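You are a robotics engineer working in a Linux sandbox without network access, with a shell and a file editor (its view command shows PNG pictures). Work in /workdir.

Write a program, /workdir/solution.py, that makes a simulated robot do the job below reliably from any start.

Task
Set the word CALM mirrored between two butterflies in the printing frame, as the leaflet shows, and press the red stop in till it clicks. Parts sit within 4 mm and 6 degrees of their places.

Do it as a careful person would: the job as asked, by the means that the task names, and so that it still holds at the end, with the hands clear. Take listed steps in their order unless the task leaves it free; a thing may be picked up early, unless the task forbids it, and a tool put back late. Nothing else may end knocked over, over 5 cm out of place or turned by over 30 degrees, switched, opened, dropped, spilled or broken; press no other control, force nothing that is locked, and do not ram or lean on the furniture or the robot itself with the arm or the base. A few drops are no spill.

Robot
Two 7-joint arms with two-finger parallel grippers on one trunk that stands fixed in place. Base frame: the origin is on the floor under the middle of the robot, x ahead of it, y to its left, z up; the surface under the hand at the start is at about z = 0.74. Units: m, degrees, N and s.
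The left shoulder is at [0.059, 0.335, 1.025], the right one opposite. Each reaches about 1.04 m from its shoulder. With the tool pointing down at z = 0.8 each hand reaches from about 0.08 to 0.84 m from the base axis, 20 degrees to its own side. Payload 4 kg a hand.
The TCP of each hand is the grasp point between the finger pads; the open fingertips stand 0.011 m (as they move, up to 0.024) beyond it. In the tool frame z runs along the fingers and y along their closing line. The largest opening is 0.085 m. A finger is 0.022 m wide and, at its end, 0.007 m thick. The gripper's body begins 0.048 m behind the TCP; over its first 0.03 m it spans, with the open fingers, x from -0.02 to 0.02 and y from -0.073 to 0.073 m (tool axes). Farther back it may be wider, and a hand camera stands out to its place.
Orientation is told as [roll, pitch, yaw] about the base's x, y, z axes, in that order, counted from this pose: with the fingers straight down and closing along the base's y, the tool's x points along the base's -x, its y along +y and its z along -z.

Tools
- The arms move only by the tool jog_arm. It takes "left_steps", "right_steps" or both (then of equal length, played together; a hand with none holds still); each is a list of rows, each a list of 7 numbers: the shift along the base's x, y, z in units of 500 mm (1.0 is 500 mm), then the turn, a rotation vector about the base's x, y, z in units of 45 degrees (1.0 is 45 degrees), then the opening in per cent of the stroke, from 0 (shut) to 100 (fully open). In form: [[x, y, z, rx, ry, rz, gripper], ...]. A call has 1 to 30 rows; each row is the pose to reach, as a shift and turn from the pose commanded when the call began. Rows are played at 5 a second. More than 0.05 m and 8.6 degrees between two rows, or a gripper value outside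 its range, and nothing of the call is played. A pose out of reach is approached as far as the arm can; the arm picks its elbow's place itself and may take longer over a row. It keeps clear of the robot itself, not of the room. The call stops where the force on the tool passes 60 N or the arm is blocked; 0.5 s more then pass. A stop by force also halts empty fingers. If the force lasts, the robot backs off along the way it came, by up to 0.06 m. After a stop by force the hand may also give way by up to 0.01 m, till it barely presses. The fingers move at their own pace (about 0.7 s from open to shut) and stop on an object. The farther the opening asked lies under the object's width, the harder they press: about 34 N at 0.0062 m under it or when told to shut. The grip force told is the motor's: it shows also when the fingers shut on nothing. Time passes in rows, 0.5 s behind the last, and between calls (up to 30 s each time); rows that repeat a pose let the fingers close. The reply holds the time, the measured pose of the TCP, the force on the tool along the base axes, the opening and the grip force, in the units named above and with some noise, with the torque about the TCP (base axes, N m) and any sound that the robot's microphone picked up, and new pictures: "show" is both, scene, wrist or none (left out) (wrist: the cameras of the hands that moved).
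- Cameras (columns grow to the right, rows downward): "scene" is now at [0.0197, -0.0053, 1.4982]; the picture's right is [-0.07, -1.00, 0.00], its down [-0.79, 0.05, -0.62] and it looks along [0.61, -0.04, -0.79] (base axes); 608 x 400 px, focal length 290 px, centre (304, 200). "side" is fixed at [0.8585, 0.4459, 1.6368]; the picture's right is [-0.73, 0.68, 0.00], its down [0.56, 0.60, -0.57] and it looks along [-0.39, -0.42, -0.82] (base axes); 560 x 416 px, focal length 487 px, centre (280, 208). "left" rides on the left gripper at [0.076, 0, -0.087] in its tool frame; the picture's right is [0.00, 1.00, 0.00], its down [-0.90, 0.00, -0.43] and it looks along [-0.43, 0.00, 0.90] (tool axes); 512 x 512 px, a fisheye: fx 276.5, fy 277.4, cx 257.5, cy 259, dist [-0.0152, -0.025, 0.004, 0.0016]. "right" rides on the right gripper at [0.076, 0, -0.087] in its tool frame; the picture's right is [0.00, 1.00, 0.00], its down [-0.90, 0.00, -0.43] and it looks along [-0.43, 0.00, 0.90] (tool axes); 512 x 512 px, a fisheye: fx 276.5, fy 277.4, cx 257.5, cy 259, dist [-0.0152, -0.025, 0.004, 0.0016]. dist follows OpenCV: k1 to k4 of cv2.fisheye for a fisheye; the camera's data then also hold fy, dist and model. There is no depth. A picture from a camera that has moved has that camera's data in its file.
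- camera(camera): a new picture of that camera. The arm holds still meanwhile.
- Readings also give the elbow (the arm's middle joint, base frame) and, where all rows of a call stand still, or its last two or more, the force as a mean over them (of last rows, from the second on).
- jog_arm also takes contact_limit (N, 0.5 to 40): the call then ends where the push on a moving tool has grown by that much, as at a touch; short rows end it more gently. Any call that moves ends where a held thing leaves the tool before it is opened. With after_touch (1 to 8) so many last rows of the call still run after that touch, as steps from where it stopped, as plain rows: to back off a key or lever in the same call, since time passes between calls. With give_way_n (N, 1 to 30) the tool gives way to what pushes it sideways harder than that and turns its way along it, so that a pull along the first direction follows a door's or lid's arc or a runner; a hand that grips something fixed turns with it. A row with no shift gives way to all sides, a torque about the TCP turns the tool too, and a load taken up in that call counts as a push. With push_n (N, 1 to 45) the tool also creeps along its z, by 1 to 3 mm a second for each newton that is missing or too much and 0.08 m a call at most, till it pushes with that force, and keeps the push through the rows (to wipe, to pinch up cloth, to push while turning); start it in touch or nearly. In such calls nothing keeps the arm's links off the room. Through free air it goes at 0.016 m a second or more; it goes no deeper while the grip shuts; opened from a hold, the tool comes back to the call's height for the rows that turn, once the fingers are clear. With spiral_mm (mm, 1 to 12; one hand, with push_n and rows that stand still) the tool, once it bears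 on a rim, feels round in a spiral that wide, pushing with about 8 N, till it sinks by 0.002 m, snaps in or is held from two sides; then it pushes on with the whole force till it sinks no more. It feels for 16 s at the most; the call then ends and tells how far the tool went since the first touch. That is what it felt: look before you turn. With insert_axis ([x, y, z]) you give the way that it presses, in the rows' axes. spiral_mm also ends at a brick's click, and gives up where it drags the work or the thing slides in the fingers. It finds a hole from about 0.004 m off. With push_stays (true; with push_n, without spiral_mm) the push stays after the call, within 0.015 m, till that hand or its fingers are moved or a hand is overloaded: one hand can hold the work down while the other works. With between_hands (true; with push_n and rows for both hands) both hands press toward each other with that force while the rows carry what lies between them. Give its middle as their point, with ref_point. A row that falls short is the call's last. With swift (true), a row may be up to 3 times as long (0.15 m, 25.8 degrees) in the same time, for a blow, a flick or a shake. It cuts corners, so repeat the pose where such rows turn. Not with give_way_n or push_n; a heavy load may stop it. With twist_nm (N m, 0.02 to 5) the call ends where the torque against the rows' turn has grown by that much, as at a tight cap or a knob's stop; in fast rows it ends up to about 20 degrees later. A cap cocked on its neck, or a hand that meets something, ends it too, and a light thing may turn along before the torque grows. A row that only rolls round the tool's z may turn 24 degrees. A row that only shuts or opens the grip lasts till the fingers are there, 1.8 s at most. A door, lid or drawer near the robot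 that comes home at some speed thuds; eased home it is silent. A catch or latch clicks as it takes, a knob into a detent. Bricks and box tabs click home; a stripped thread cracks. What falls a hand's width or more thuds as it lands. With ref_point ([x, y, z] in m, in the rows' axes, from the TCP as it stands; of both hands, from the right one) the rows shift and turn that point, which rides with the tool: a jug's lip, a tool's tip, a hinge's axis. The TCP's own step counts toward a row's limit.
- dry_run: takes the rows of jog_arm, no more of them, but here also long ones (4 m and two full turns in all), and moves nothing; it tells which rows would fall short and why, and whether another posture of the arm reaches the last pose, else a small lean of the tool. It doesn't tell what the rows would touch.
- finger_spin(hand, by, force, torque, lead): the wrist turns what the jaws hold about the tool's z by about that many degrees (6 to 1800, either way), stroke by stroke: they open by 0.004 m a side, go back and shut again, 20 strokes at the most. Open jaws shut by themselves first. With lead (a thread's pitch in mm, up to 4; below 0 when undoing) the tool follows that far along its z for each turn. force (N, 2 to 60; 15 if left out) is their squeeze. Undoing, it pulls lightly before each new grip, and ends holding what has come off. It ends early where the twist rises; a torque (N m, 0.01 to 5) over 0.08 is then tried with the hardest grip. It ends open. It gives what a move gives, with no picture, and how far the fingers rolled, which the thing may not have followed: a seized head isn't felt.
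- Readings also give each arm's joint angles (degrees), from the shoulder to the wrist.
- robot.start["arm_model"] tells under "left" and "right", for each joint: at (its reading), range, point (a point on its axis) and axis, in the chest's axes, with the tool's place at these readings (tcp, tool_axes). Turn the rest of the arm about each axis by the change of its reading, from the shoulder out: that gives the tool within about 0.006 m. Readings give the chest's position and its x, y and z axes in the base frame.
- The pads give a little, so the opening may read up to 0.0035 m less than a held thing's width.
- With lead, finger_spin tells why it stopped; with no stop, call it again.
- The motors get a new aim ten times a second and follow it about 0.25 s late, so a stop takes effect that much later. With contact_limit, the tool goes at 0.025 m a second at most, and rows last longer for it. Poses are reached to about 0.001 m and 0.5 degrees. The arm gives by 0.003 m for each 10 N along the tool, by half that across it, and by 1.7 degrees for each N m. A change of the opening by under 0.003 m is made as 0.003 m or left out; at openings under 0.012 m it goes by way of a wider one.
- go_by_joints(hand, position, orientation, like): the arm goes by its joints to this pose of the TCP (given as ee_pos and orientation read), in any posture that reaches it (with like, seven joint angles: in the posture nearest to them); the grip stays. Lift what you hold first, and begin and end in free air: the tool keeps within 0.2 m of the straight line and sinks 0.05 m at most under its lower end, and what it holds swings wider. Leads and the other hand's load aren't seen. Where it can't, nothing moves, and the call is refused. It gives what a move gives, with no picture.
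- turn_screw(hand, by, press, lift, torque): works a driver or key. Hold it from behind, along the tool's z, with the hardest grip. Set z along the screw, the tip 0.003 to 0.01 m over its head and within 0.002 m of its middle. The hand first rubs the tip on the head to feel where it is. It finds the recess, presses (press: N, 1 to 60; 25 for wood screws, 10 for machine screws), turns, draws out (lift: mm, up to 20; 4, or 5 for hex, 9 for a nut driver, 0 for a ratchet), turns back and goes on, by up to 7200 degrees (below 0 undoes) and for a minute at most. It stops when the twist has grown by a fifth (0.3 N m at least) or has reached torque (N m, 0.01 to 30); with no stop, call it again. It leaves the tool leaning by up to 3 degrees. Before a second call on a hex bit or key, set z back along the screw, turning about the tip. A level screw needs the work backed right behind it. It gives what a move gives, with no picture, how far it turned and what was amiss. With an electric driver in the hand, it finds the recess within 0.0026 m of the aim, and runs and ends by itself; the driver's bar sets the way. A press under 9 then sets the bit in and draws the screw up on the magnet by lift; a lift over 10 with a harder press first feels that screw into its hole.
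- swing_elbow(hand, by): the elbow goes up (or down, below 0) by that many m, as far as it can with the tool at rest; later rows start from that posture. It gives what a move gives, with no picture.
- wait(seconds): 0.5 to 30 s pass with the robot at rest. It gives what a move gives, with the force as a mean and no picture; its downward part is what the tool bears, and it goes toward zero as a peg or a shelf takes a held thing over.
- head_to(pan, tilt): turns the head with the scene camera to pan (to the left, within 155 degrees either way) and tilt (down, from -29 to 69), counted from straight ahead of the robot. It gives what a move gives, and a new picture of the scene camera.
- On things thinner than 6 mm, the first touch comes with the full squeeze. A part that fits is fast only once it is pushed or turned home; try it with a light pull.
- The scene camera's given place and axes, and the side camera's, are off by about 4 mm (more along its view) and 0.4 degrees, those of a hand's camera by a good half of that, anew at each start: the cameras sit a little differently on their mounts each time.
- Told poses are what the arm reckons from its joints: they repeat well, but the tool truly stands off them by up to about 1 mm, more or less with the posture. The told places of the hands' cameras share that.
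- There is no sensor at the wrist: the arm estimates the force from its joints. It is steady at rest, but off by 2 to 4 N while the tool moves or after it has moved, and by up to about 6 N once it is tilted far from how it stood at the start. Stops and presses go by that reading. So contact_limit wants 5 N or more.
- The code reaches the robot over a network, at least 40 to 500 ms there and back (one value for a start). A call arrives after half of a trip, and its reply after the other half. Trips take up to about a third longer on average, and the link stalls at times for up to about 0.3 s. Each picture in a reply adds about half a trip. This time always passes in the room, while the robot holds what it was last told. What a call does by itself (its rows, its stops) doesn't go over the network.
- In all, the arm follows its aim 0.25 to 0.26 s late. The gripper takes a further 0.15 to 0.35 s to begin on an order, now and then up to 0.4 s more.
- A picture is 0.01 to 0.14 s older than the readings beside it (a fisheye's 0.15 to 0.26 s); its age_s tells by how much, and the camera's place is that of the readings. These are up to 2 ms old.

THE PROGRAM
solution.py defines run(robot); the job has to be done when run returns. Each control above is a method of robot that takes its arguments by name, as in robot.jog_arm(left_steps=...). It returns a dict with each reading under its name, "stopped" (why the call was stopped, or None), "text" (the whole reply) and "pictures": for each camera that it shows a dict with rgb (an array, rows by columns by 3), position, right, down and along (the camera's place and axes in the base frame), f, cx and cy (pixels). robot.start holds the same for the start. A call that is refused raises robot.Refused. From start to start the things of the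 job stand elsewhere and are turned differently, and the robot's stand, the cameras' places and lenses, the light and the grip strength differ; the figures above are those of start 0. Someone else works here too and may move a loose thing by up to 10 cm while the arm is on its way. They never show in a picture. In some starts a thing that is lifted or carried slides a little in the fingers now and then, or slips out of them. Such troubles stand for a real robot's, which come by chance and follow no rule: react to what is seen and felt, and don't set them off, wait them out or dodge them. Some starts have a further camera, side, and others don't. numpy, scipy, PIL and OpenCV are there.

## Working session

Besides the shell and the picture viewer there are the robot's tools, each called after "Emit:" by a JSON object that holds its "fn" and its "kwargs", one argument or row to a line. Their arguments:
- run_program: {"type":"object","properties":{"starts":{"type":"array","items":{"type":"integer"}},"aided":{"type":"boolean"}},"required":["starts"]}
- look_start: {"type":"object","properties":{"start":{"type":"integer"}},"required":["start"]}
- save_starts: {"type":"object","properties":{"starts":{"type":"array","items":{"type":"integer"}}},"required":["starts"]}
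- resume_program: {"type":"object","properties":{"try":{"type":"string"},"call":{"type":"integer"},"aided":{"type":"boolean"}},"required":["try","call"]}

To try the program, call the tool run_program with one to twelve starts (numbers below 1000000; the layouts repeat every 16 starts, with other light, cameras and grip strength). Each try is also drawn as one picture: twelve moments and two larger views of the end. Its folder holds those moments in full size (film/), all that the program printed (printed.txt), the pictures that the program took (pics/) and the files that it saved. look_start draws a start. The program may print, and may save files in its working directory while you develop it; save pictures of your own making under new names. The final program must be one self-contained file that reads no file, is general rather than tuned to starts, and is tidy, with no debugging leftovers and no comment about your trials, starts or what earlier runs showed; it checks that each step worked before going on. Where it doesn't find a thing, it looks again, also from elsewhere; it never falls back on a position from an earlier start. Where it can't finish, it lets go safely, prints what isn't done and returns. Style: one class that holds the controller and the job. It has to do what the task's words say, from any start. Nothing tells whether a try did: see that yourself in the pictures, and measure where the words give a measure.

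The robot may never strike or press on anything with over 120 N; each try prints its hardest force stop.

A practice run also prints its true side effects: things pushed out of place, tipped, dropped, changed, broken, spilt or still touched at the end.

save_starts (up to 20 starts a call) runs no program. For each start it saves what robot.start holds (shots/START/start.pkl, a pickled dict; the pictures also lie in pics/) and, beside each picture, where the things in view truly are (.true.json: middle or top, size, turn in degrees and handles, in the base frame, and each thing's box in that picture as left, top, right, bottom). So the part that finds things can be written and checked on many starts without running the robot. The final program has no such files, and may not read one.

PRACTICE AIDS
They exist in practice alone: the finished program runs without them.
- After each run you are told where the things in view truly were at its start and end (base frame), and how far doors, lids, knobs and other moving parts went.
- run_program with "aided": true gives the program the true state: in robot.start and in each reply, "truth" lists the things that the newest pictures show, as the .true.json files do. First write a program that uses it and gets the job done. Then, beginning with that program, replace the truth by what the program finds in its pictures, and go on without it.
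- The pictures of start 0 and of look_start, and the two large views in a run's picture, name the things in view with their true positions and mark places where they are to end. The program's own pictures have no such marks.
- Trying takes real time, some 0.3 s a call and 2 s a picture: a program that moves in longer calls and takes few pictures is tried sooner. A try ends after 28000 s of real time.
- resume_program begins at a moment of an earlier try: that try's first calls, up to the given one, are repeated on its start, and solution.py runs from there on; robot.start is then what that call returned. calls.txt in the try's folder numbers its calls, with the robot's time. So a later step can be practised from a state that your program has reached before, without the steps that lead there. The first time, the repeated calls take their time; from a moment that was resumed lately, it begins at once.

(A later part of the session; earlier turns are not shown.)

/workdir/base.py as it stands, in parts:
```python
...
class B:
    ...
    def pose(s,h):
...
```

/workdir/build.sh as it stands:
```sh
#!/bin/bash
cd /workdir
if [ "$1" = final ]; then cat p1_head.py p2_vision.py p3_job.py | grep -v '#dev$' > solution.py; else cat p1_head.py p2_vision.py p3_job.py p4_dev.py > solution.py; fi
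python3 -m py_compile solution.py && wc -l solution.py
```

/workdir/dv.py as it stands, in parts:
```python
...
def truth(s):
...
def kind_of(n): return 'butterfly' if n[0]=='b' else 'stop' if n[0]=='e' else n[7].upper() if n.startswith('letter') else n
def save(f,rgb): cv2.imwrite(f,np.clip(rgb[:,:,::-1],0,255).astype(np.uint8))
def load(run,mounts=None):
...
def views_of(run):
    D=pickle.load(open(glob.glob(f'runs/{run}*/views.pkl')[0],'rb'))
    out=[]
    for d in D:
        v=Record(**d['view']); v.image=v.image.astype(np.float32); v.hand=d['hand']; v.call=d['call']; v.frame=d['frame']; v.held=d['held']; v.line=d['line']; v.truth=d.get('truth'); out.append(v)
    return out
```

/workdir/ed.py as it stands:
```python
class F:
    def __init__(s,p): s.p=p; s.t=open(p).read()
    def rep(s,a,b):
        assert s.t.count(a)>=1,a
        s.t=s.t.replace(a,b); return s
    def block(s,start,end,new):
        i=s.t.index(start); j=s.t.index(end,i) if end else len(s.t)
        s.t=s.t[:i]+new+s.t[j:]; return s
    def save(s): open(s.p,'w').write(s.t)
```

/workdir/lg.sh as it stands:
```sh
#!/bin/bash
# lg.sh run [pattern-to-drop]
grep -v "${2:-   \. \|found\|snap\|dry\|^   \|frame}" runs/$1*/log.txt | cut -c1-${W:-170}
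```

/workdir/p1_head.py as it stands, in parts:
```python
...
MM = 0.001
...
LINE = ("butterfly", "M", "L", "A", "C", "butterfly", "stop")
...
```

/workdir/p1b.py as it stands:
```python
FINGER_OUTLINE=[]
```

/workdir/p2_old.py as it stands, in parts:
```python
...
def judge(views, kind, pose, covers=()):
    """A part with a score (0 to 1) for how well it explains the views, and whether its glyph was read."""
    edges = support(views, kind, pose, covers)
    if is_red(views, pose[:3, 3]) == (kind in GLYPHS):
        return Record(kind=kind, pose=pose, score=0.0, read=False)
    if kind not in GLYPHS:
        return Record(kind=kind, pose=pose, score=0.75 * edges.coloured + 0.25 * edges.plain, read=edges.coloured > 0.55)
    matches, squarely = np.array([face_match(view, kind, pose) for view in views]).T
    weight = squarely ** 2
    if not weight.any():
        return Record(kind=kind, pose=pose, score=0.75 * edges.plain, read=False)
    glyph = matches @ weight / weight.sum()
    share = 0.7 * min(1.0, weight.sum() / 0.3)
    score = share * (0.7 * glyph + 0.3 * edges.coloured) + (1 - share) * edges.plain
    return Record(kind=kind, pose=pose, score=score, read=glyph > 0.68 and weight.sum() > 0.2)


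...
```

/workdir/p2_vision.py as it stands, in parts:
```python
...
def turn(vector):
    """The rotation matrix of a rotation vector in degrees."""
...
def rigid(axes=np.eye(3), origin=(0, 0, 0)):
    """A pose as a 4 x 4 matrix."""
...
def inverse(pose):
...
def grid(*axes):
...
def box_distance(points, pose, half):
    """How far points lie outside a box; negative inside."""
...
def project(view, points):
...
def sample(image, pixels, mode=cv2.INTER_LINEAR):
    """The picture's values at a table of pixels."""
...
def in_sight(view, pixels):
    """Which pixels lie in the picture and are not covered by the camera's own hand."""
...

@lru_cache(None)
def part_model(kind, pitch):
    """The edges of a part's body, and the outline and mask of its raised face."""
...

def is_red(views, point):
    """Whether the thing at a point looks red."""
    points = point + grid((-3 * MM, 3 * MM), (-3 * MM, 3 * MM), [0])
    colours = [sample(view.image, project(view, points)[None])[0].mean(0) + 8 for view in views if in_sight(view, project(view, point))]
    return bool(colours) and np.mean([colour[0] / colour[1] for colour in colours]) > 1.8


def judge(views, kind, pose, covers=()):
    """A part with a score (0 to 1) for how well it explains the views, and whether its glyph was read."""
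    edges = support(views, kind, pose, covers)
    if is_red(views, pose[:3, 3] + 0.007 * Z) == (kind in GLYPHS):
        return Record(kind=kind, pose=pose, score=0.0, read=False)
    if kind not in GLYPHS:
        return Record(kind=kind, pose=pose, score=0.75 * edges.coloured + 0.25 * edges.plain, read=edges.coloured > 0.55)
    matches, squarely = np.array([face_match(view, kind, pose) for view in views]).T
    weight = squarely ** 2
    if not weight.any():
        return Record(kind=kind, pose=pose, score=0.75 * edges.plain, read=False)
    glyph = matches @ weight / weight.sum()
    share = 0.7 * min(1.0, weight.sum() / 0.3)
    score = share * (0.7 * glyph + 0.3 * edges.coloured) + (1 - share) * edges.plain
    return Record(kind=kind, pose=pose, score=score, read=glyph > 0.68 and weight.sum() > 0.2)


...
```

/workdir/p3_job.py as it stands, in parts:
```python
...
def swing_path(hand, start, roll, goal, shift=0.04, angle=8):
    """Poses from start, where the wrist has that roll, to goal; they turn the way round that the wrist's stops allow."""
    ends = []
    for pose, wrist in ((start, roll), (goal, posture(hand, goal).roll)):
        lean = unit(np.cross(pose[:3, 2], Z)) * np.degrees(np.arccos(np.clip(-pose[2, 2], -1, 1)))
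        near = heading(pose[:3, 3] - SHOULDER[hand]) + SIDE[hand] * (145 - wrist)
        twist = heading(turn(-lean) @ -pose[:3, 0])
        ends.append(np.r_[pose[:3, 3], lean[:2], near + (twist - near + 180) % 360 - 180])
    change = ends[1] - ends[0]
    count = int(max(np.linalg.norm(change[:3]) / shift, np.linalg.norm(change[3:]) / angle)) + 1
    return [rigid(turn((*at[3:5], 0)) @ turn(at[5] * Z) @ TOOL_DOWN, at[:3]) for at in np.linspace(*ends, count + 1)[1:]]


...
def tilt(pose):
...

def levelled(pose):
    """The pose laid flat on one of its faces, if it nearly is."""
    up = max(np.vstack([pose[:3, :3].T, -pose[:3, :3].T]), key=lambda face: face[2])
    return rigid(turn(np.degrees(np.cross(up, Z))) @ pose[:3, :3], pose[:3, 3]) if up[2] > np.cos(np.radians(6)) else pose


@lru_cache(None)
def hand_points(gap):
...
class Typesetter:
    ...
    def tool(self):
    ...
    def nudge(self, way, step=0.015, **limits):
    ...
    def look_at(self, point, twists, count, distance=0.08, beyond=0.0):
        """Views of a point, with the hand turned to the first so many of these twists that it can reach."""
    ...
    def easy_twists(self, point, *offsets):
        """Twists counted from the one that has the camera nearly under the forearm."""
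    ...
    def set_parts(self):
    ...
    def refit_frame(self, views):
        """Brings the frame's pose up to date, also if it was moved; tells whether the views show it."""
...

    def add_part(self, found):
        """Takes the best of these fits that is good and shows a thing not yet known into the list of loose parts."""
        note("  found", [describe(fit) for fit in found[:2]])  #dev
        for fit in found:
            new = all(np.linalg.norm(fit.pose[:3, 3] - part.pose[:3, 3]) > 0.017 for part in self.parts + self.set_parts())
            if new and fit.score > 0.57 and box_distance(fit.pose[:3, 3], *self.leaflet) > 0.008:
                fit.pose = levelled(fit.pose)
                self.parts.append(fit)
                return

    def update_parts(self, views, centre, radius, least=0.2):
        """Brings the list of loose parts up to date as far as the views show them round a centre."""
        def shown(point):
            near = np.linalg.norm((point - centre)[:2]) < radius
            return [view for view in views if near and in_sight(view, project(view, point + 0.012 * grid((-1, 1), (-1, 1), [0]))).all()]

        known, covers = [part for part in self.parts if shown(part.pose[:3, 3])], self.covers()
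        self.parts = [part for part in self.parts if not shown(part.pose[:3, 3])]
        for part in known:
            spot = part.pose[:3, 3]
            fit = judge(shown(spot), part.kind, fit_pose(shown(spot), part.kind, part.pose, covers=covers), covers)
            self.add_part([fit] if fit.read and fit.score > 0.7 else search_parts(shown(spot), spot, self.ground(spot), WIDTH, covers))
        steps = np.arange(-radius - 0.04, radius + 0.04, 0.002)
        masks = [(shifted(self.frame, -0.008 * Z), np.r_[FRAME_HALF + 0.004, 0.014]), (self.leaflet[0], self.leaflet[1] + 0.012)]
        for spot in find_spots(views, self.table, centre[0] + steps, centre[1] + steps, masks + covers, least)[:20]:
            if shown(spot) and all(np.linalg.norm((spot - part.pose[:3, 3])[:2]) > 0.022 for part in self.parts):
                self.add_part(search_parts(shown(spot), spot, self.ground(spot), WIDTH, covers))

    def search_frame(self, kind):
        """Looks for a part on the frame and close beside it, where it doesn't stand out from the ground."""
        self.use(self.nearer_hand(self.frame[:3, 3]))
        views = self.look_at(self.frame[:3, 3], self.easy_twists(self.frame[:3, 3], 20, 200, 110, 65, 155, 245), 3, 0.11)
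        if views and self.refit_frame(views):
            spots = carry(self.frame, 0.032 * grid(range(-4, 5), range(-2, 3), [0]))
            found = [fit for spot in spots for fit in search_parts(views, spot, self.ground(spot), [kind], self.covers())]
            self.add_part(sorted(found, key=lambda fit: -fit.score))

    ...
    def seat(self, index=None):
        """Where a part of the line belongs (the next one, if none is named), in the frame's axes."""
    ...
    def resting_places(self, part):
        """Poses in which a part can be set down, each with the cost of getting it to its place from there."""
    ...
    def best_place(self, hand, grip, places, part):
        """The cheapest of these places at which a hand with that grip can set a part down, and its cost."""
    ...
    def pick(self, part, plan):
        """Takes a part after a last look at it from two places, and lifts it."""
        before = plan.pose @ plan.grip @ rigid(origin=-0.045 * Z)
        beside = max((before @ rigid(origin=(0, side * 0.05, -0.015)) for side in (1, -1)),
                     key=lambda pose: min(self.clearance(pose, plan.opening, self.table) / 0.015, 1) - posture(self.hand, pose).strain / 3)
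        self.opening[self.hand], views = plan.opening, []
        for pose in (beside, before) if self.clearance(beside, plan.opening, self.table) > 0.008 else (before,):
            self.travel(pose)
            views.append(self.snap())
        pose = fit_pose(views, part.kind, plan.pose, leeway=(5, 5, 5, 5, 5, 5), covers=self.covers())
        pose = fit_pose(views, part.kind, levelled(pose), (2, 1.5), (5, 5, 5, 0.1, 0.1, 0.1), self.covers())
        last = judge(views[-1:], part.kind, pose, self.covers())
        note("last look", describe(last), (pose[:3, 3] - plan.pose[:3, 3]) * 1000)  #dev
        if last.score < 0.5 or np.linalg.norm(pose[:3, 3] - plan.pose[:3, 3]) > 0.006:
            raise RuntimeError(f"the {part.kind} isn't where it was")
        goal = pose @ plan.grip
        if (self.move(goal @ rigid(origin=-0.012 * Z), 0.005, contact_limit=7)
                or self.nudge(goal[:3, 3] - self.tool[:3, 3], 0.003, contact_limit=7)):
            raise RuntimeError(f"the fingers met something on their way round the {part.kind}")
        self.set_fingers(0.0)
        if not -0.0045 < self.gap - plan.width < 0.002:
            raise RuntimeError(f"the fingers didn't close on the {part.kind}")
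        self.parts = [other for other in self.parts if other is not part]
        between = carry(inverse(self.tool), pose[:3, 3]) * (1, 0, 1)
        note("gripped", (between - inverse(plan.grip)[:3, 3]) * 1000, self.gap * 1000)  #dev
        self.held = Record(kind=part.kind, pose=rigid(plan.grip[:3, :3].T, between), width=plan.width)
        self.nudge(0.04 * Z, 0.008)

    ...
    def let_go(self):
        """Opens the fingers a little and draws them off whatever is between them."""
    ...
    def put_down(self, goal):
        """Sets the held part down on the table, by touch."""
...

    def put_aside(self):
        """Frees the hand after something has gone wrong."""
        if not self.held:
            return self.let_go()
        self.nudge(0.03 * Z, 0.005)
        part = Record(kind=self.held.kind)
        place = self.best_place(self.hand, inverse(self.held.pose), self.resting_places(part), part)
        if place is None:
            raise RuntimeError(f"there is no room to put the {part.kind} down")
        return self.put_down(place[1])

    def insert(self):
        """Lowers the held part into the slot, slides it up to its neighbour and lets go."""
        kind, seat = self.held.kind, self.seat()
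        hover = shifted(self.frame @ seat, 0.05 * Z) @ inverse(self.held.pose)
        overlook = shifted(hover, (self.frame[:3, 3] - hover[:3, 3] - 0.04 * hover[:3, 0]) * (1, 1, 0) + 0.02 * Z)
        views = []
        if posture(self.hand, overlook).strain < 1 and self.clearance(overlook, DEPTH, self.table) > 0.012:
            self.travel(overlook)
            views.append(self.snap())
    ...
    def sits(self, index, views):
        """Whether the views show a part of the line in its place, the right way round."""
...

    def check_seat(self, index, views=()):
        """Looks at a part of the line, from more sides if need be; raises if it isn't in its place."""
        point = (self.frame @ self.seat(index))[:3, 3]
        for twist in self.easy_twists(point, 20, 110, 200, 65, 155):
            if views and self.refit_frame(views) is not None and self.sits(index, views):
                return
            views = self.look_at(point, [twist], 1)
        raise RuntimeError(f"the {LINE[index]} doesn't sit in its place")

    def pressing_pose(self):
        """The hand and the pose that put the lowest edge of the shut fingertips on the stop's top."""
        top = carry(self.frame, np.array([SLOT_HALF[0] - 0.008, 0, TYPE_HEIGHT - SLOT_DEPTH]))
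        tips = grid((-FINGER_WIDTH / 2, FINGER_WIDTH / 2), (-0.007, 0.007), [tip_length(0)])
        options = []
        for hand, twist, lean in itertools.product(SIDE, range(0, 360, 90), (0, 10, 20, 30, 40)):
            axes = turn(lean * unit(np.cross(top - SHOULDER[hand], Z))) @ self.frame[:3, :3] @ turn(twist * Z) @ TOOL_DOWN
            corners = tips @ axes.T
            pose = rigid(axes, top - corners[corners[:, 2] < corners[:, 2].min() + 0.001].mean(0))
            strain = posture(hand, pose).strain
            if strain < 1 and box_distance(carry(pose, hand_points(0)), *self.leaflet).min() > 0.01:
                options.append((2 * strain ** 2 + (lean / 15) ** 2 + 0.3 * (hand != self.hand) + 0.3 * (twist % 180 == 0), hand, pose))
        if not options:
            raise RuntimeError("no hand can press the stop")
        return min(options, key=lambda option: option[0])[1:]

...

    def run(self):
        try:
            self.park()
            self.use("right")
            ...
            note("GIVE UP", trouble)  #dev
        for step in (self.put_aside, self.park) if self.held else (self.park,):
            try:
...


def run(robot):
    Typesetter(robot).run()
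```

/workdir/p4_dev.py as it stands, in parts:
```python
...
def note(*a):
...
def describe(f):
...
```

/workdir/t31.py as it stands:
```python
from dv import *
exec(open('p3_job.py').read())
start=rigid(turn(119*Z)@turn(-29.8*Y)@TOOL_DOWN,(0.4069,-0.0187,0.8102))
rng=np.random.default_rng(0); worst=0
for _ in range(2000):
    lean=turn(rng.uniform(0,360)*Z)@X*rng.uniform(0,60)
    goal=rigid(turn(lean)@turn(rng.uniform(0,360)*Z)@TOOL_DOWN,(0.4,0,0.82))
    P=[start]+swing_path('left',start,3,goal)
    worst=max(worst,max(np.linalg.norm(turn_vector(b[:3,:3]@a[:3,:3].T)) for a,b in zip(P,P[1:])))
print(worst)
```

```bash
cd /workdir && sed -i "s#glob.glob(f'runs/{run}\*/views.pkl')\[0\]#(glob.glob(f'runs/{run}/views.pkl') or glob.glob(f'runs/{run}*/views.pkl'))[0]#" dv.py && sed -i 's#runs/\$1\*/log.txt#runs/$1/log.txt#' lg.sh && awk '/^\[(10[5-9]|11[01]|21[9]|22[0-4]|459|46[0-3]|6[7-9]|7[0-2]) /' runs/019_start14/log.txt | grep -v "   \. " | cut -c1-230
cat > t32.py <<'E'
from dv import *
V=views_of('019_start14')
ims=[]
for i,v in enumerate(V):
    if 67<=v.call<=72 or 105<=v.call<=111 or 219<=v.call<=224 or 459<=v.call<=463:
        t=[t for t in (v.truth or []) if 'letter M' in t['name'] or t['name'].lower().startswith('letter_m')]
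        print(i,v.call,[(x['name'],x['centre'],x.get('turn'),x.get('tilt')) for x in t])
        im=v.image.copy().clip(0,255).astype(np.uint8); cv2.putText(im,str(i),(10,30),0,1,(255,255,255),2); ims.append(cv2.resize(im,(400,400),interpolation=cv2.INTER_AREA))
while len(ims)%4: ims.append(ims[0]*0)
save('v/a.png',np.vstack([np.hstack(ims[i:i+4]) for i in range(0,len(ims),4)]))
print(V[20].truth[:3])
E
python3 t32.py
```

```text
[67 148s] ===== M 147.700
[70 154s] snap 19
[72 159s] snap 20
[72 159s]   found ['butterfly 0.85* [625.88   6.67 759.42] yaw -86.3 tilt 1', 'C 0.66 [626.14   1.56 759.93] yaw 93.2 tilt 178']
[72 159s]   found ['M 0.64 [596.08  95.02 750.64] yaw -85.4 tilt 180', 'butterfly 0.60 [596.26  96.58 749.31] yaw -86.1 tilt 178']
[72 159s] inspected None (array([ 0.02, -0.01, -0.03]), array([0.04, 0.05, 0.01]), np.float64(0.0))
[105 237s] ===== M 237.300
[107 241s] snap 32
[109 245s] snap 33
[109 245s]   found ['M 0.60 [398.15 -20.67 754.1 ] yaw -119.7 tilt 91', 'butterfly 0.59 [398.25 -20.66 753.05] yaw 105.7 tilt 90']
[111 250s] snap 34
[111 250s]   found ['P 0.56 [398.67 -20.43 756.78] yaw -3.2 tilt 91', 'butterfly 0.56 [398.47 -20.49 752.85] yaw -32.2 tilt 90']
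[111 250s]   found ['butterfly 0.56 [398.48 -20.48 752.84] yaw 150.9 tilt 90', 'P 0.56 [398.7  -20.49 756.74] yaw 169.3 tilt 91']
[111 250s] inspected None None
[219 532s] ===== M 531.500
[222 540s] snap 78
[224 544s] snap 79
[224 544s]   found ['L 0.45 [417.46 -10.25 750.96] yaw 38.9 tilt 88', 'E 0.34 [417.9   -9.99 750.67] yaw -178.2 tilt 92']
[224 544s]   found ['M 0.60 [430.68  -3.15 751.96] yaw 27.2 tilt 179', 'C 0.50 [427.82  -4.69 751.69] yaw 27.0 tilt 179']
[224 544s]   found ['C 0.24 [384.03 -29.81 755.19] yaw 23.2 tilt 87', 'E 0.23 [376.21 -37.9  759.47] yaw 154.8 tilt 92']
[224 544s] inspected None None
[459 1187s] ===== M 1186.700
[461 1190s] snap 177
[463 1195s] snap 178
[463 1195s]   found ['M 0.48 [400.98  28.6  754.25] yaw 59.3 tilt 91', 'A 0.46 [402.02  28.2  755.87] yaw 160.4 tilt 95']
[463 1195s]   found ['M 0.50 [401.19  28.51 754.12] yaw -119.7 tilt 91', 'A 0.47 [402.18  28.21 755.8 ] yaw -17.4 tilt 96']
[463 1195s]   found ['M 0.50 [401.19  28.51 754.16] yaw -119.7 tilt 91', 'A 0.46 [402.06  28.17 755.87] yaw 158.1 tilt 96']
[463 1195s] inspected None None
19 70 []
20 72 []
32 107 []
33 109 []
34 111 []
78 222 []
79 224 []
177 461 []
178 463 []
[{'name': 'printing frame', 'centre': [0.63, -0.07, 0.75], 'size': [0.218, 0.08, 0.02], 'yaw': -86.0, 'tilt': 0, 'foot_top_z': [0.74, 0.76]}, {'name': 'butterfly ornament', 'centre': [0.626, 0.007, 0.762], 'size': [0.034, 0.03, 0.023], 'yaw': -86.0, 'tilt': 0, 'foot_top_z': [0.75, 0.773]}, {'name': 'letter m block', 'centre': [0.596, 0.094, 0.752], 'size': [0.031, 0.03, 0.023], 'yaw': 95.0, 'tilt': 180, 'foot_top_z': [0.74, 0.763]}]
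```

View /workdir/v/a.png

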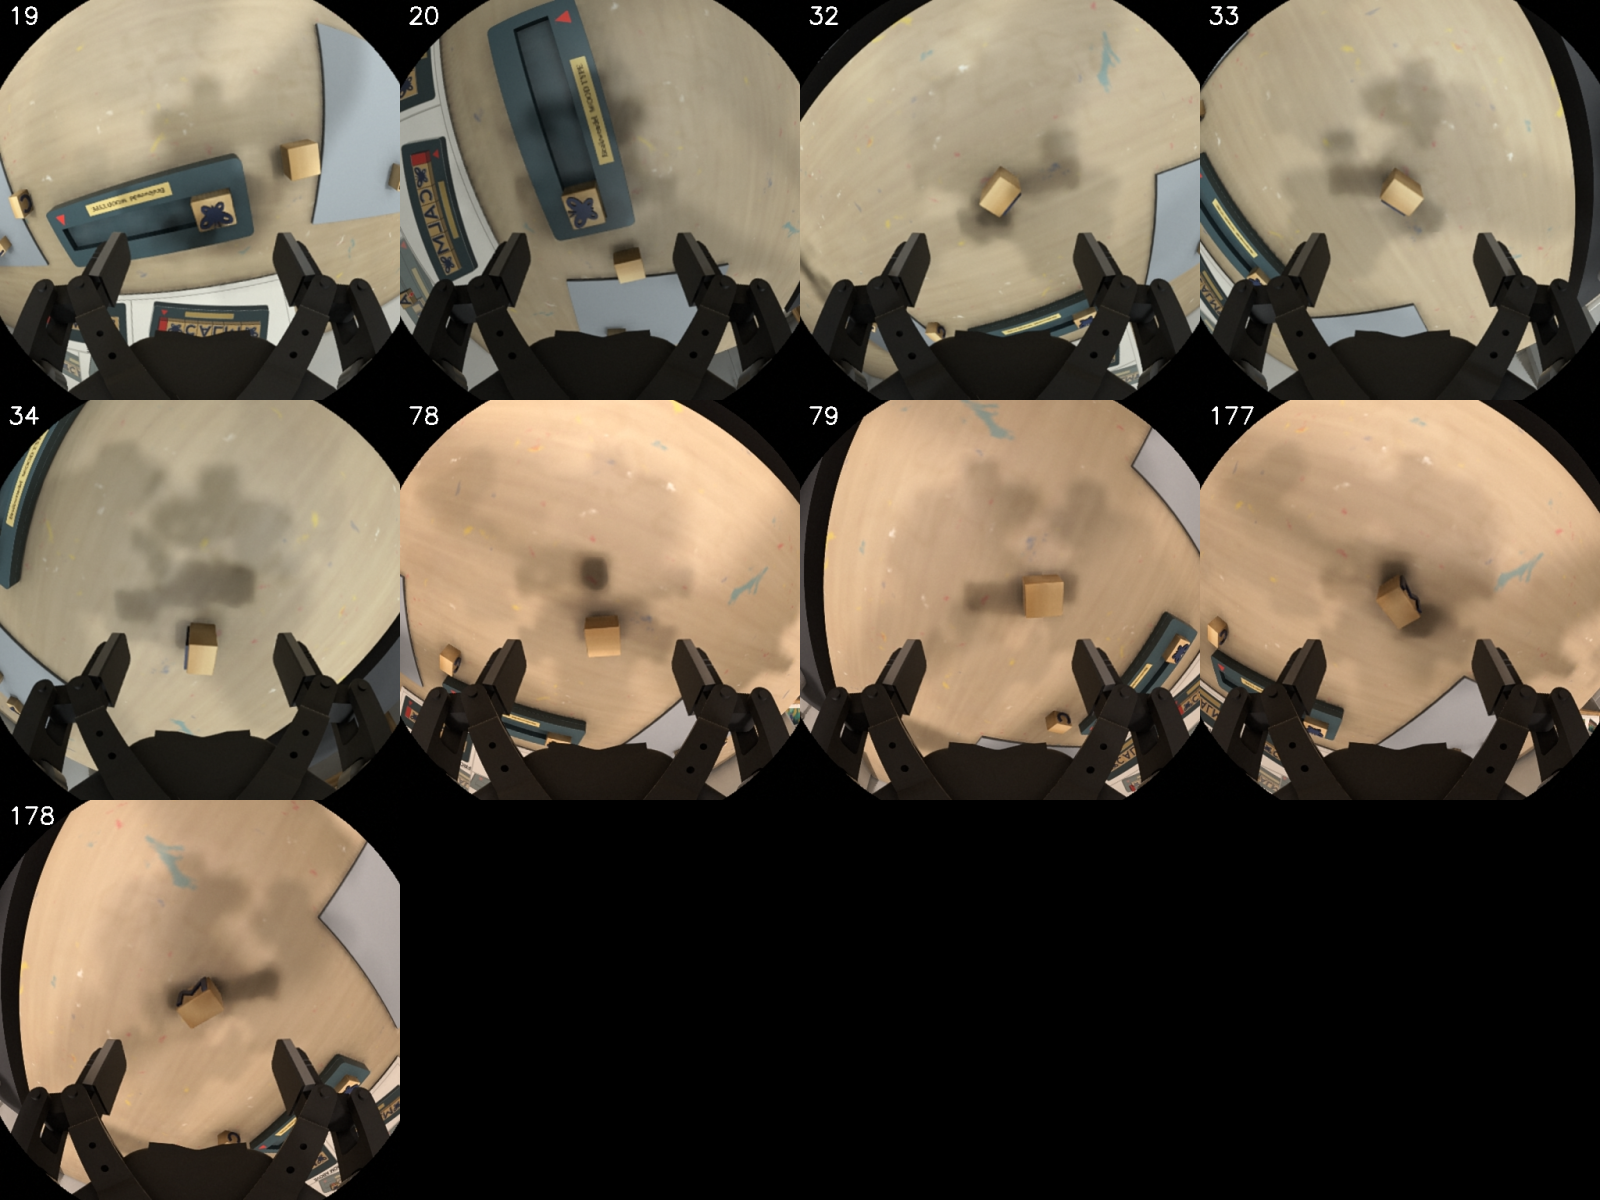

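```bash
cd /workdir && cat > t33.py <<'E'
from dv import *
import re,os
rows=[]
for run in sorted(os.listdir('runs')):
    if not run.startswith(('018','019')): continue
    D=pickle.load(open(f'runs/{run}/views.pkl','rb'))
    for line in open(f'runs/{run}/log.txt'):
        if '  found [' not in line: continue
        call=int(line[1:].split()[0])
        m=re.search(r"\['(\w+) ([\d.-]+)(\*?) \[([^\]]*)\] yaw \S+ tilt (\d+)",line)
        if not m: continue
        p=np.array(m[4].split(),float)/1000
        near=[d for d in D if d['call']<=call][-4:]
        T=[t for d in near for t in (d['truth'] or []) if t['name']!='printing frame' and max(t['size'])<0.05]
        if not T: continue
        t=min(T,key=lambda t:np.linalg.norm(np.array(t['centre'])-p)); dist=np.linalg.norm(np.array(t['centre'])-p)
        rows.append((float(m[2]),m[3]=='*',dist,kind_of(t['name'])==m[1],run,call,m[1],int(m[5]),t['name'],t['tilt'],p))
for lo in np.arange(0.3,0.75,0.03):
    R=[r for r in rows if lo<=r[0]<lo+0.03]
    print(f"{lo:.2f} exact&kind {sum(r[2]<0.005 and r[3] for r in R)} exact {sum(r[2]<0.005 and not r[3] for r in R)} near {sum(0.005<=r[2]<0.03 for r in R)} false {sum(r[2]>=0.03 for r in R)}")
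for r in rows:
    if r[0]>0.44 and r[2]>=0.03: print(r)
E
python3 t33.py | cut -c1-200 | head -60
```

```text
0.30 exact&kind 0 exact 0 near 3 false 26
0.33 exact&kind 0 exact 0 near 2 false 29
0.36 exact&kind 0 exact 0 near 3 false 35
0.39 exact&kind 0 exact 0 near 3 false 34
0.42 exact&kind 0 exact 0 near 2 false 34
0.45 exact&kind 1 exact 0 near 3 false 24
0.48 exact&kind 3 exact 0 near 2 false 28
0.51 exact&kind 0 exact 1 near 3 false 14
0.54 exact&kind 10 exact 2 near 1 false 10
0.57 exact&kind 22 exact 2 near 2 false 7
0.60 exact&kind 16 exact 2 near 0 false 5
0.63 exact&kind 11 exact 3 near 0 false 1
0.66 exact&kind 7 exact 2 near 6 false 4
0.69 exact&kind 13 exact 0 near 4 false 0
0.72 exact&kind 16 exact 0 near 0 false 3
0.75 exact&kind 43 exact 0 near 0 false 0
(0.47, False, np.float64(0.1650716838225139), False, '018_start0', 21, 'L', 13, 'letter m block', 0, array([0.34, 0.17, 0.75]))
(0.47, False, np.float64(0.1407581702779628), False, '018_start0', 302, 'L', 30, 'butterfly ornament', 0, array([ 0.78, -0.03,  0.76]))
(0.47, False, np.float64(0.18240256303023816), False, '018_start0', 302, 'L', 8, 'butterfly ornament', 0, array([0.78, 0.02, 0.75]))
(0.47, False, np.float64(0.1334485552563234), False, '018_start0', 313, 'E', 172, 'butterfly ornament', 0, array([ 0.79, -0.19,  0.76]))
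(0.56, False, np.float64(0.11547051961431536), True, '018_start0', 313, 'butterfly', 80, 'butterfly ornament', 0, array([ 0.79, -0.11,  0.75]))
(0.47, False, np.float64(0.11039656516395792), False, '018_start0', 324, 'L', 27, 'letter c block', 0, array([0.63, 0.02, 0.75]))
(0.53, False, np.float64(0.11344923358048738), False, '018_start0', 324, 'M', 72, 'butterfly ornament', 0, array([ 0.79, -0.1 ,  0.76]))
(0.48, False, np.float64(0.13670429693319808), False, '018_start0', 333, 'L', 11, 'butterfly ornament', 0, array([ 0.8 , -0.19,  0.75]))
(0.58, False, np.float64(0.12073401591929249), False, '018_start0', 333, 'L', 21, 'butterfly ornament', 0, array([ 0.8 , -0.14,  0.75]))
(0.49, False, np.float64(0.11308433003736632), False, '018_start0', 333, 'L', 20, 'butterfly ornament', 0, array([ 0.79, -0.12,  0.75]))
(0.6, True, np.float64(0.13202019883336036), False, '018_start0', 337, 'L', 93, 'butterfly ornament', 0, array([ 0.81, -0.13,  0.76]))
(0.45, False, np.float64(0.2960938996332076), False, '018_start0', 346, 'L', 20, 'end stop', 180, array([0.34, 0.17, 0.75]))
(0.46, False, np.float64(0.15558737127414932), False, '018_start0', 346, 'L', 47, 'butterfly ornament', 0, array([ 0.79, -0.02,  0.75]))
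(0.51, True, np.float64(0.11420128414339296), False, '018_start0', 346, 'A', 15, 'butterfly ornament', 0, array([ 0.79, -0.09,  0.75]))
(0.5, False, np.float64(0.1187671541294141), False, '018_start0', 346, 'L', 22, 'butterfly ornament', 0, array([ 0.8 , -0.14,  0.75]))
(0.73, True, np.float64(0.1423851828667575), False, '018_start0', 392, 'M', 20, 'butterfly ornament', 0, array([ 0.82, -0.13,  0.74]))
(0.56, False, np.float64(0.03508275217254196), False, '018_start0', 392, 'C', 177, 'butterfly ornament', 0, array([ 0.68, -0.16,  0.75]))
(0.68, True, np.float64(0.16488039088988113), False, '018_start0', 414, 'M', 61, 'butterfly ornament', 0, array([ 0.84, -0.12,  0.74]))
(0.47, False, np.float64(0.13605874687060726), False, '018_start0', 414, 'L', 10, 'butterfly ornament', 0, array([ 0.8 , -0.19,  0.75]))
(0.47, False, np.float64(0.11061095696177663), False, '018_start0', 425, 'L', 28, 'letter c block', 0, array([0.63, 0.02, 0.75]))
(0.51, False, np.float64(0.11420771164855717), False, '018_start0', 425, 'M', 71, 'butterfly ornament', 0, array([ 0.79, -0.1 ,  0.76]))
(0.59, False, np.float64(0.15329128970688446), False, '018_start0', 434, 'L', 23, 'butterfly ornament', 0, array([ 0.83, -0.13,  0.75]))
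(0.48, False, np.float64(0.1335822821335225), False, '018_start0', 434, 'L', 8, 'butterfly ornament', 0, array([ 0.8 , -0.19,  0.75]))
(0.59, True, np.float64(0.11876257238709502), False, '018_start0', 434, 'L', 18, 'butterfly ornament', 0, array([ 0.8 , -0.14,  0.75]))
(0.49, False, np.float64(0.15953484917095703), False, '018_start0', 439, 'L', 94, 'butterfly ornament', 0, array([ 0.84, -0.13,  0.76]))
(0.62, True, np.float64(0.12564705527786948), False, '018_start0', 439, 'L', 101, 'butterfly ornament', 0, array([ 0.8 , -0.15,  0.75]))
(0.45, False, np.float64(0.2885467138956879), False, '018_start0', 449, 'L', 27, 'end stop', 180, array([0.34, 0.16, 0.75]))
(0.48, False, np.float64(0.15637409791906073), False, '018_start0', 449, 'L', 48, 'butterfly ornament', 0, array([ 0.79, -0.02,  0.75]))
(0.53, True, np.float64(0.11380499857211894), False, '018_start0', 449, 'P', 15, 'butterfly ornament', 0, array([ 0.78, -0.09,  0.75]))
(0.54, True, np.float64(0.14670546377009958), False, '018_start0', 473, 'L', 8, 'butterfly ornament', 0, array([ 0.78, -0.02,  0.75]))
(0.51, False, np.float64(0.11376153479977305), False, '018_start0', 473, 'L', 177, 'butterfly ornament', 0, array([ 0.79, -0.09,  0.76]))
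(0.73, True, np.float64(0.1424377383280148), False, '018_start0', 483, 'M', 21, 'butterfly ornament', 0, array([ 0.82, -0.13,  0.74]))
(0.45, False, np.float64(0.109328158312486), False, '018_start0', 495, 'L', 27, 'letter c block', 0, array([0.63, 0.02, 0.75]))
(0.53, True, np.float64(0.11422798956472963), False, '018_start0', 495, 'P', 2, 'butterfly ornament', 0, array([ 0.79, -0.09,  0.75]))
(0.68, True, np.float64(0.16218299479291895), False, '018_start0', 506, 'M', 61, 'butterfly ornament', 0, array([ 0.84, -0.12,  0.75]))
(0.46, False, np.float64(0.13365496361901413), False, '018_start0', 506, 'E', 175, 'butterfly ornament', 0, array([ 0.79, -0.19,  0.76]))
(0.6, True, np.float64(0.11902582660918584), False, '018_start0', 506, 'L', 16, 'butterfly ornament', 0, array([ 0.8 , -0.14,  0.75]))
(0.47, False, np.float64(0.29526526209495085), False, '018_start0', 515, 'L', 14, 'end stop', 180, array([0.34, 0.17, 0.75]))
(0.47, False, np.float64(0.15627969733781794), False, '018_start0', 515, 'L', 47, 'butterfly ornament', 0, array([ 0.79, -0.02,  0.75]))
(0.55, True, np.float64(0.11362825440883963), False, '018_start0', 515, 'P', 14, 'butterfly ornament', 0, array([ 0.78, -0.09,  0.75]))
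(0.52, False, np.float64(0.11727139165201372), False, '018_start0', 515, 'L', 26, 'butterfly ornament', 0, array([ 0.79, -0.14,  0.75]))
(0.57, False, np.float64(0.15310755206716606), False, '018_start0', 524, 'L', 23, 'butterfly ornament', 0, array([ 0.83, -0.13,  0.75]))
(0.62, True, np.float64(0.11746803011883698), False, '018_start0', 524, 'L', 15, 'butterfly ornament', 0, array([ 0.79, -0.14,  0.75]))
(0.49, False, np.float64(0.13192881944442617), False, '018_start0', 524, 'L', 16, 'butterfly ornament', 0, array([ 0.8 , -0.19,  0.75]))
```

```bash
cd /workdir && sed -i "s/if r\[0\]>0.44 and r\[2\]>=0.03: print(r)/if r[0]>0.46 and r[2]>=0.03 and r[4].startswith('019'): print(r[0],r[1],r[4],r[5],r[6],r[7],r[-1])/" t33.py && python3 t33.py | cut -c1-200 | tail -n +17 | head -50
```

```text
0.5 True 019_start1 83 P 91 [ 0.59 -0.46  0.76]
0.51 True 019_start14 21 P 23 [0.56 0.52 0.74]
0.53 True 019_start14 21 L 13 [0.67 0.5  0.75]
0.49 False 019_start14 140 E 24 [0.66 0.51 0.75]
0.49 False 019_start14 167 L 6 [0.76 0.51 0.76]
0.48 False 019_start14 178 L 22 [ 0.47 -0.64  0.75]
0.67 False 019_start14 178 E 169 [ 0.59 -0.01  0.76]
0.48 False 019_start14 191 L 18 [0.64 0.51 0.75]
0.5 False 019_start14 200 L 12 [ 0.75 -0.25  0.75]
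0.57 False 019_start14 262 butterfly 80 [ 0.75 -0.15  0.76]
0.5 False 019_start14 273 E 16 [0.66 0.5  0.75]
0.51 True 019_start14 309 P 23 [0.56 0.52 0.74]
0.5 False 019_start14 318 E 153 [ 0.75 -0.25  0.76]
0.5 False 019_start14 396 L 13 [0.58 0.51 0.76]
0.51 False 019_start14 396 L 16 [0.58 0.51 0.76]
0.47 False 019_start14 396 L 13 [0.77 0.51 0.75]
0.49 False 019_start14 425 L 6 [ 0.75 -0.25  0.74]
0.58 False 019_start14 486 butterfly 80 [ 0.75 -0.15  0.76]
0.5 False 019_start14 501 E 26 [0.66 0.51 0.75]
0.53 False 019_start2 12 L 11 [ 0.78 -0.25  0.75]
0.48 False 019_start2 21 butterfly 30 [0.57 0.46 0.75]
0.53 False 019_start2 170 M 79 [ 0.78 -0.33  0.77]
0.55 False 019_start5 12 P 42 [ 0.31 -0.68  0.75]
0.54 True 019_start5 12 L 9 [ 0.33 -0.53  0.75]
0.48 False 019_start5 21 M 91 [0.29 0.11 0.76]
0.5 False 019_start5 21 E 93 [0.63 0.44 0.76]
0.54 True 019_start5 21 L 24 [0.67 0.41 0.75]
0.48 False 019_start5 21 A 32 [0.75 0.41 0.75]
```

```bash
cd /workdir && cat > t34.py <<'E'
from dv import *
import os
for s in range(16):
    print(s,[(kind_of(t['name']),t['tilt']) for t in truth(s) if max(t['size'])<0.05 and t['tilt']>3])
def old(v,p):
    points=p+0.007*Z+grid((-3*MM,3*MM),(-3*MM,3*MM),[0]); c=sample(v.image,project(v,points)[None])[0].mean(0)+8; return c[0]/c[1]
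def new(v,p):
    points=p+grid((-5*MM,5*MM),(-5*MM,5*MM),(-6*MM,0,6*MM)); c=sample(v.image,project(v,points)[None])[0]+8; return np.percentile(c[:,0]/c[:,1],75)
S={True:[],False:[]}
for run in sorted(os.listdir('runs')):
    if not run.startswith(('018','019')): continue
    R={True:[],False:[]}
    for v in views_of(run):
        for t in v.truth or []:
            if max(t['size'])<0.05:
                p=np.array(t['centre'])
                if in_sight(v,project(v,p)) and np.linalg.norm(p-v.pose[:3,3])<0.35: R[t['name']=='end stop'].append((old(v,p),new(v,p)))
    print(run,*[np.percentile(R[k],(0,2,10,50) if k else (50,90,98,100),axis=0).T for k in (True,False)],sep='\n')
E
python3 t34.py | tr -d '\n' | sed 's/\(01[89]_\)/\n\1/g; s/\]\([0-9]* \[\)/]\n\1/g'
```

```text
0 [('butterfly', 18), ('A', 22), ('stop', 90)]
1 [('C', 16), ('butterfly', 18), ('stop', 90)]
2 [('stop', 90)]
3 []
4 [('butterfly', 19), ('A', 20), ('C', 14), ('stop', 90)]
5 [('stop', 90)]
6 [('L', 17), ('stop', 90)]
7 [('A', 15), ('butterfly', 14), ('stop', 90)]
8 [('M', 17), ('L', 16), ('A', 17), ('stop', 90)]
9 []
10 [('A', 20), ('stop', 90)]
11 [('M', 13), ('L', 17), ('stop', 90)]
12 [('C', 90), ('butterfly', 12), ('stop', 69)]
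13 [('stop', 66)]
14 [('C', 90), ('stop', 85)]
15 [('stop', 90)]
018_start0[[1.71 1.75 1.84 2.56]
 [1.76 1.9  2.09 2.69]][[1.08 1.18 1.22 2.78]
 [1.17 1.22 1.25 2.89]]
018_start12[[1.79 1.8  2.45 2.75]
 [2.17 2.18 2.53 2.85]][[1.07 1.2  1.23 2.65]
 [1.18 1.23 1.25 2.82]]
018_start15[[2.03 2.08 2.28 2.82]
 [2.08 2.13 2.41 2.94]][[1.13 1.28 1.33 1.37]
 [1.25 1.31 1.36 1.42]]
018_start4[[1.76 1.82 1.94 2.43]
 [1.8  1.86 1.98 2.51]][[1.06 1.17 1.2  1.79]
 [1.15 1.2  1.23 2.69]]
019_start0[[1.7  1.75 1.93 2.56]
 [1.76 1.95 2.17 2.74]][[1.09 1.2  1.25 2.96]
 [1.18 1.23 1.26 2.97]]
019_start1[[1.48 1.48 1.56 2.49]
 [1.77 1.89 2.18 2.6 ]][[1.08 1.19 1.29 2.78]
 [1.14 1.27 1.33 2.71]]
019_start11[[1.96 1.99 2.04 2.74]
 [1.97 2.05 2.18 2.81]][[1.11 1.25 1.28 2.7 ]
 [1.23 1.29 1.33 2.86]]
019_start14[[1.97 2.49 2.64 3.12]
 [2.03 2.7  2.83 3.15]][[1.13 1.28 1.33 3.04]
 [1.22 1.34 1.37 3.14]]
019_start2[[1.87 1.93 2.05 2.74]
 [1.91 1.99 2.28 2.83]][[1.1  1.19 1.23 2.92]
 [1.18 1.24 1.28 2.92]]
019_start5[[1.82 1.87 2.16 2.75]
 [2.46 2.49 2.55 2.8 ]][[1.1  1.19 1.22 1.45]
 [1.18 1.23 1.27 2.57]]
```

```bash
cd /workdir && cat > e1.py <<'E'
from ed import F
v=F('p2_vision.py')
v.block('def is_red(','def judge(','''def is_red(views, point):
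    """Whether the thing at a point looks red, apart from a glint on it."""
    points = point + grid((-5, 5), (-5, 5), (-6, 0, 6)) * MM
    colours = [sample(view.image, project(view, points)[None])[0] + 8 for view in views if in_sight(view, project(view, point))]
    return bool(colours) and np.median([np.percentile(colour[:, 0] / colour[:, 1], 75) for colour in colours]) > 1.58


''').rep("is_red(views, pose[:3, 3] + 0.007 * Z)","is_red(views, pose[:3, 3])").save()
j=F('p3_job.py')
j.rep("np.linalg.norm(change[3:]) / angle)) + 1\n    return [rigid(turn((*at","(np.linalg.norm(change[3:5]) + abs(change[5])) / angle)) + 1\n    return [rigid(turn((*at")
j.block('def levelled(','@lru_cache(None)\ndef hand_points','''def levelled(pose):
    """The pose laid flat on one of its faces, if it nearly is."""
    up = max(np.vstack([pose[:3, :3].T, -pose[:3, :3].T]), key=lambda face: face[2])
    return rigid(turn(np.degrees(np.cross(up, Z))) @ pose[:3, :3], pose[:3, 3]) if lies_flat(pose) else pose


''')
j.rep('def levelled(','''def lies_flat(pose):
    return np.abs(pose[2, :3]).max() > np.cos(np.radians(6))


def levelled(''')
j.block('    def add_part(','    def update_parts(','''    def add_part(self, found):
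        """Takes the best of these fits that is good and shows a thing not yet known into the list of loose parts.

        A block on its face shows only its size; if that is about right, it is the one that is being set.
        """
        note("  found", [describe(fit) for fit in found[:2]])  #dev
        wanted = LINE[len(self.line)]
        for fit in sorted(found, key=lambda fit: -fit.score - 0.05 * (fit.kind == wanted and tilt(fit.pose) > 150)):
            new = all(np.linalg.norm(fit.pose[:3, 3] - part.pose[:3, 3]) > 0.017 for part in self.parts + self.set_parts())
            good = fit.score > (0.45 if lies_flat(fit.pose) and not fit.read else 0.57)
            if new and good and box_distance(fit.pose[:3, 3], *self.leaflet) > 0.008:
                fit.pose = levelled(fit.pose)
                self.parts.append(fit)
                return

''')
j.rep("self.add_part(sorted(found, key=lambda fit: -fit.score))","self.add_part(found)")
j.rep("if last.score < 0.5 or","if last.score < 0.38 or")
j.block('    def put_aside(','    def insert(','''    def put_aside(self):
        """Sets the held part down on a bare spot, after something has gone wrong."""
        self.nudge(0.03 * Z, 0.005)
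        part = Record(kind=self.held.kind)
        place = self.best_place(self.hand, inverse(self.held.pose), self.resting_places(part), part)
        if place is None:
            self.lower()
        else:
            self.put_down(place[1])

    def lower(self):
        """Sets the held part down on whatever lies under it."""
        self.nudge((self.table - self.tool[2, 3]) * Z, 0.003, contact_limit=5)
        self.let_go()

''')
j.block('    def check_seat(','    def pressing_pose(','''    def check_seat(self, index, first_views):
        """Looks at a part of the line, from more sides if need be; raises if it isn't in its place."""
        point = (self.frame @ self.seat(index))[:3, 3]
        more = (self.look_at(point, [twist], 1) for twist in self.easy_twists(point, 20, 110, 200, 65, 155))
        for views in filter(None, itertools.chain([first_views], more)):
            self.refit_frame(views)
            if self.sits(index, views):
                return
        raise RuntimeError(f"the {LINE[index]} doesn't sit in its place")

''')
j.block('        for step in (self.put_aside, self.park)','\n\ndef run(robot)','''        self.clear_hands()
''')
j.rep('    def run(self):','''    def clear_hands(self):
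        """Sets down what is still held and takes the hand away."""
        for step in (self.put_aside, self.lower, self.park):
            try:
                if bool(self.held) != (step == self.park):
                    step()
            except (RuntimeError, self.robot.Refused) as trouble:
                print(f"While clearing the hands: {trouble}.")

    def run(self):''')
j.save()
E
python3 e1.py && ./build.sh && python3 t31.py
```

```text
1428 solution.py
7.883968661135275
```

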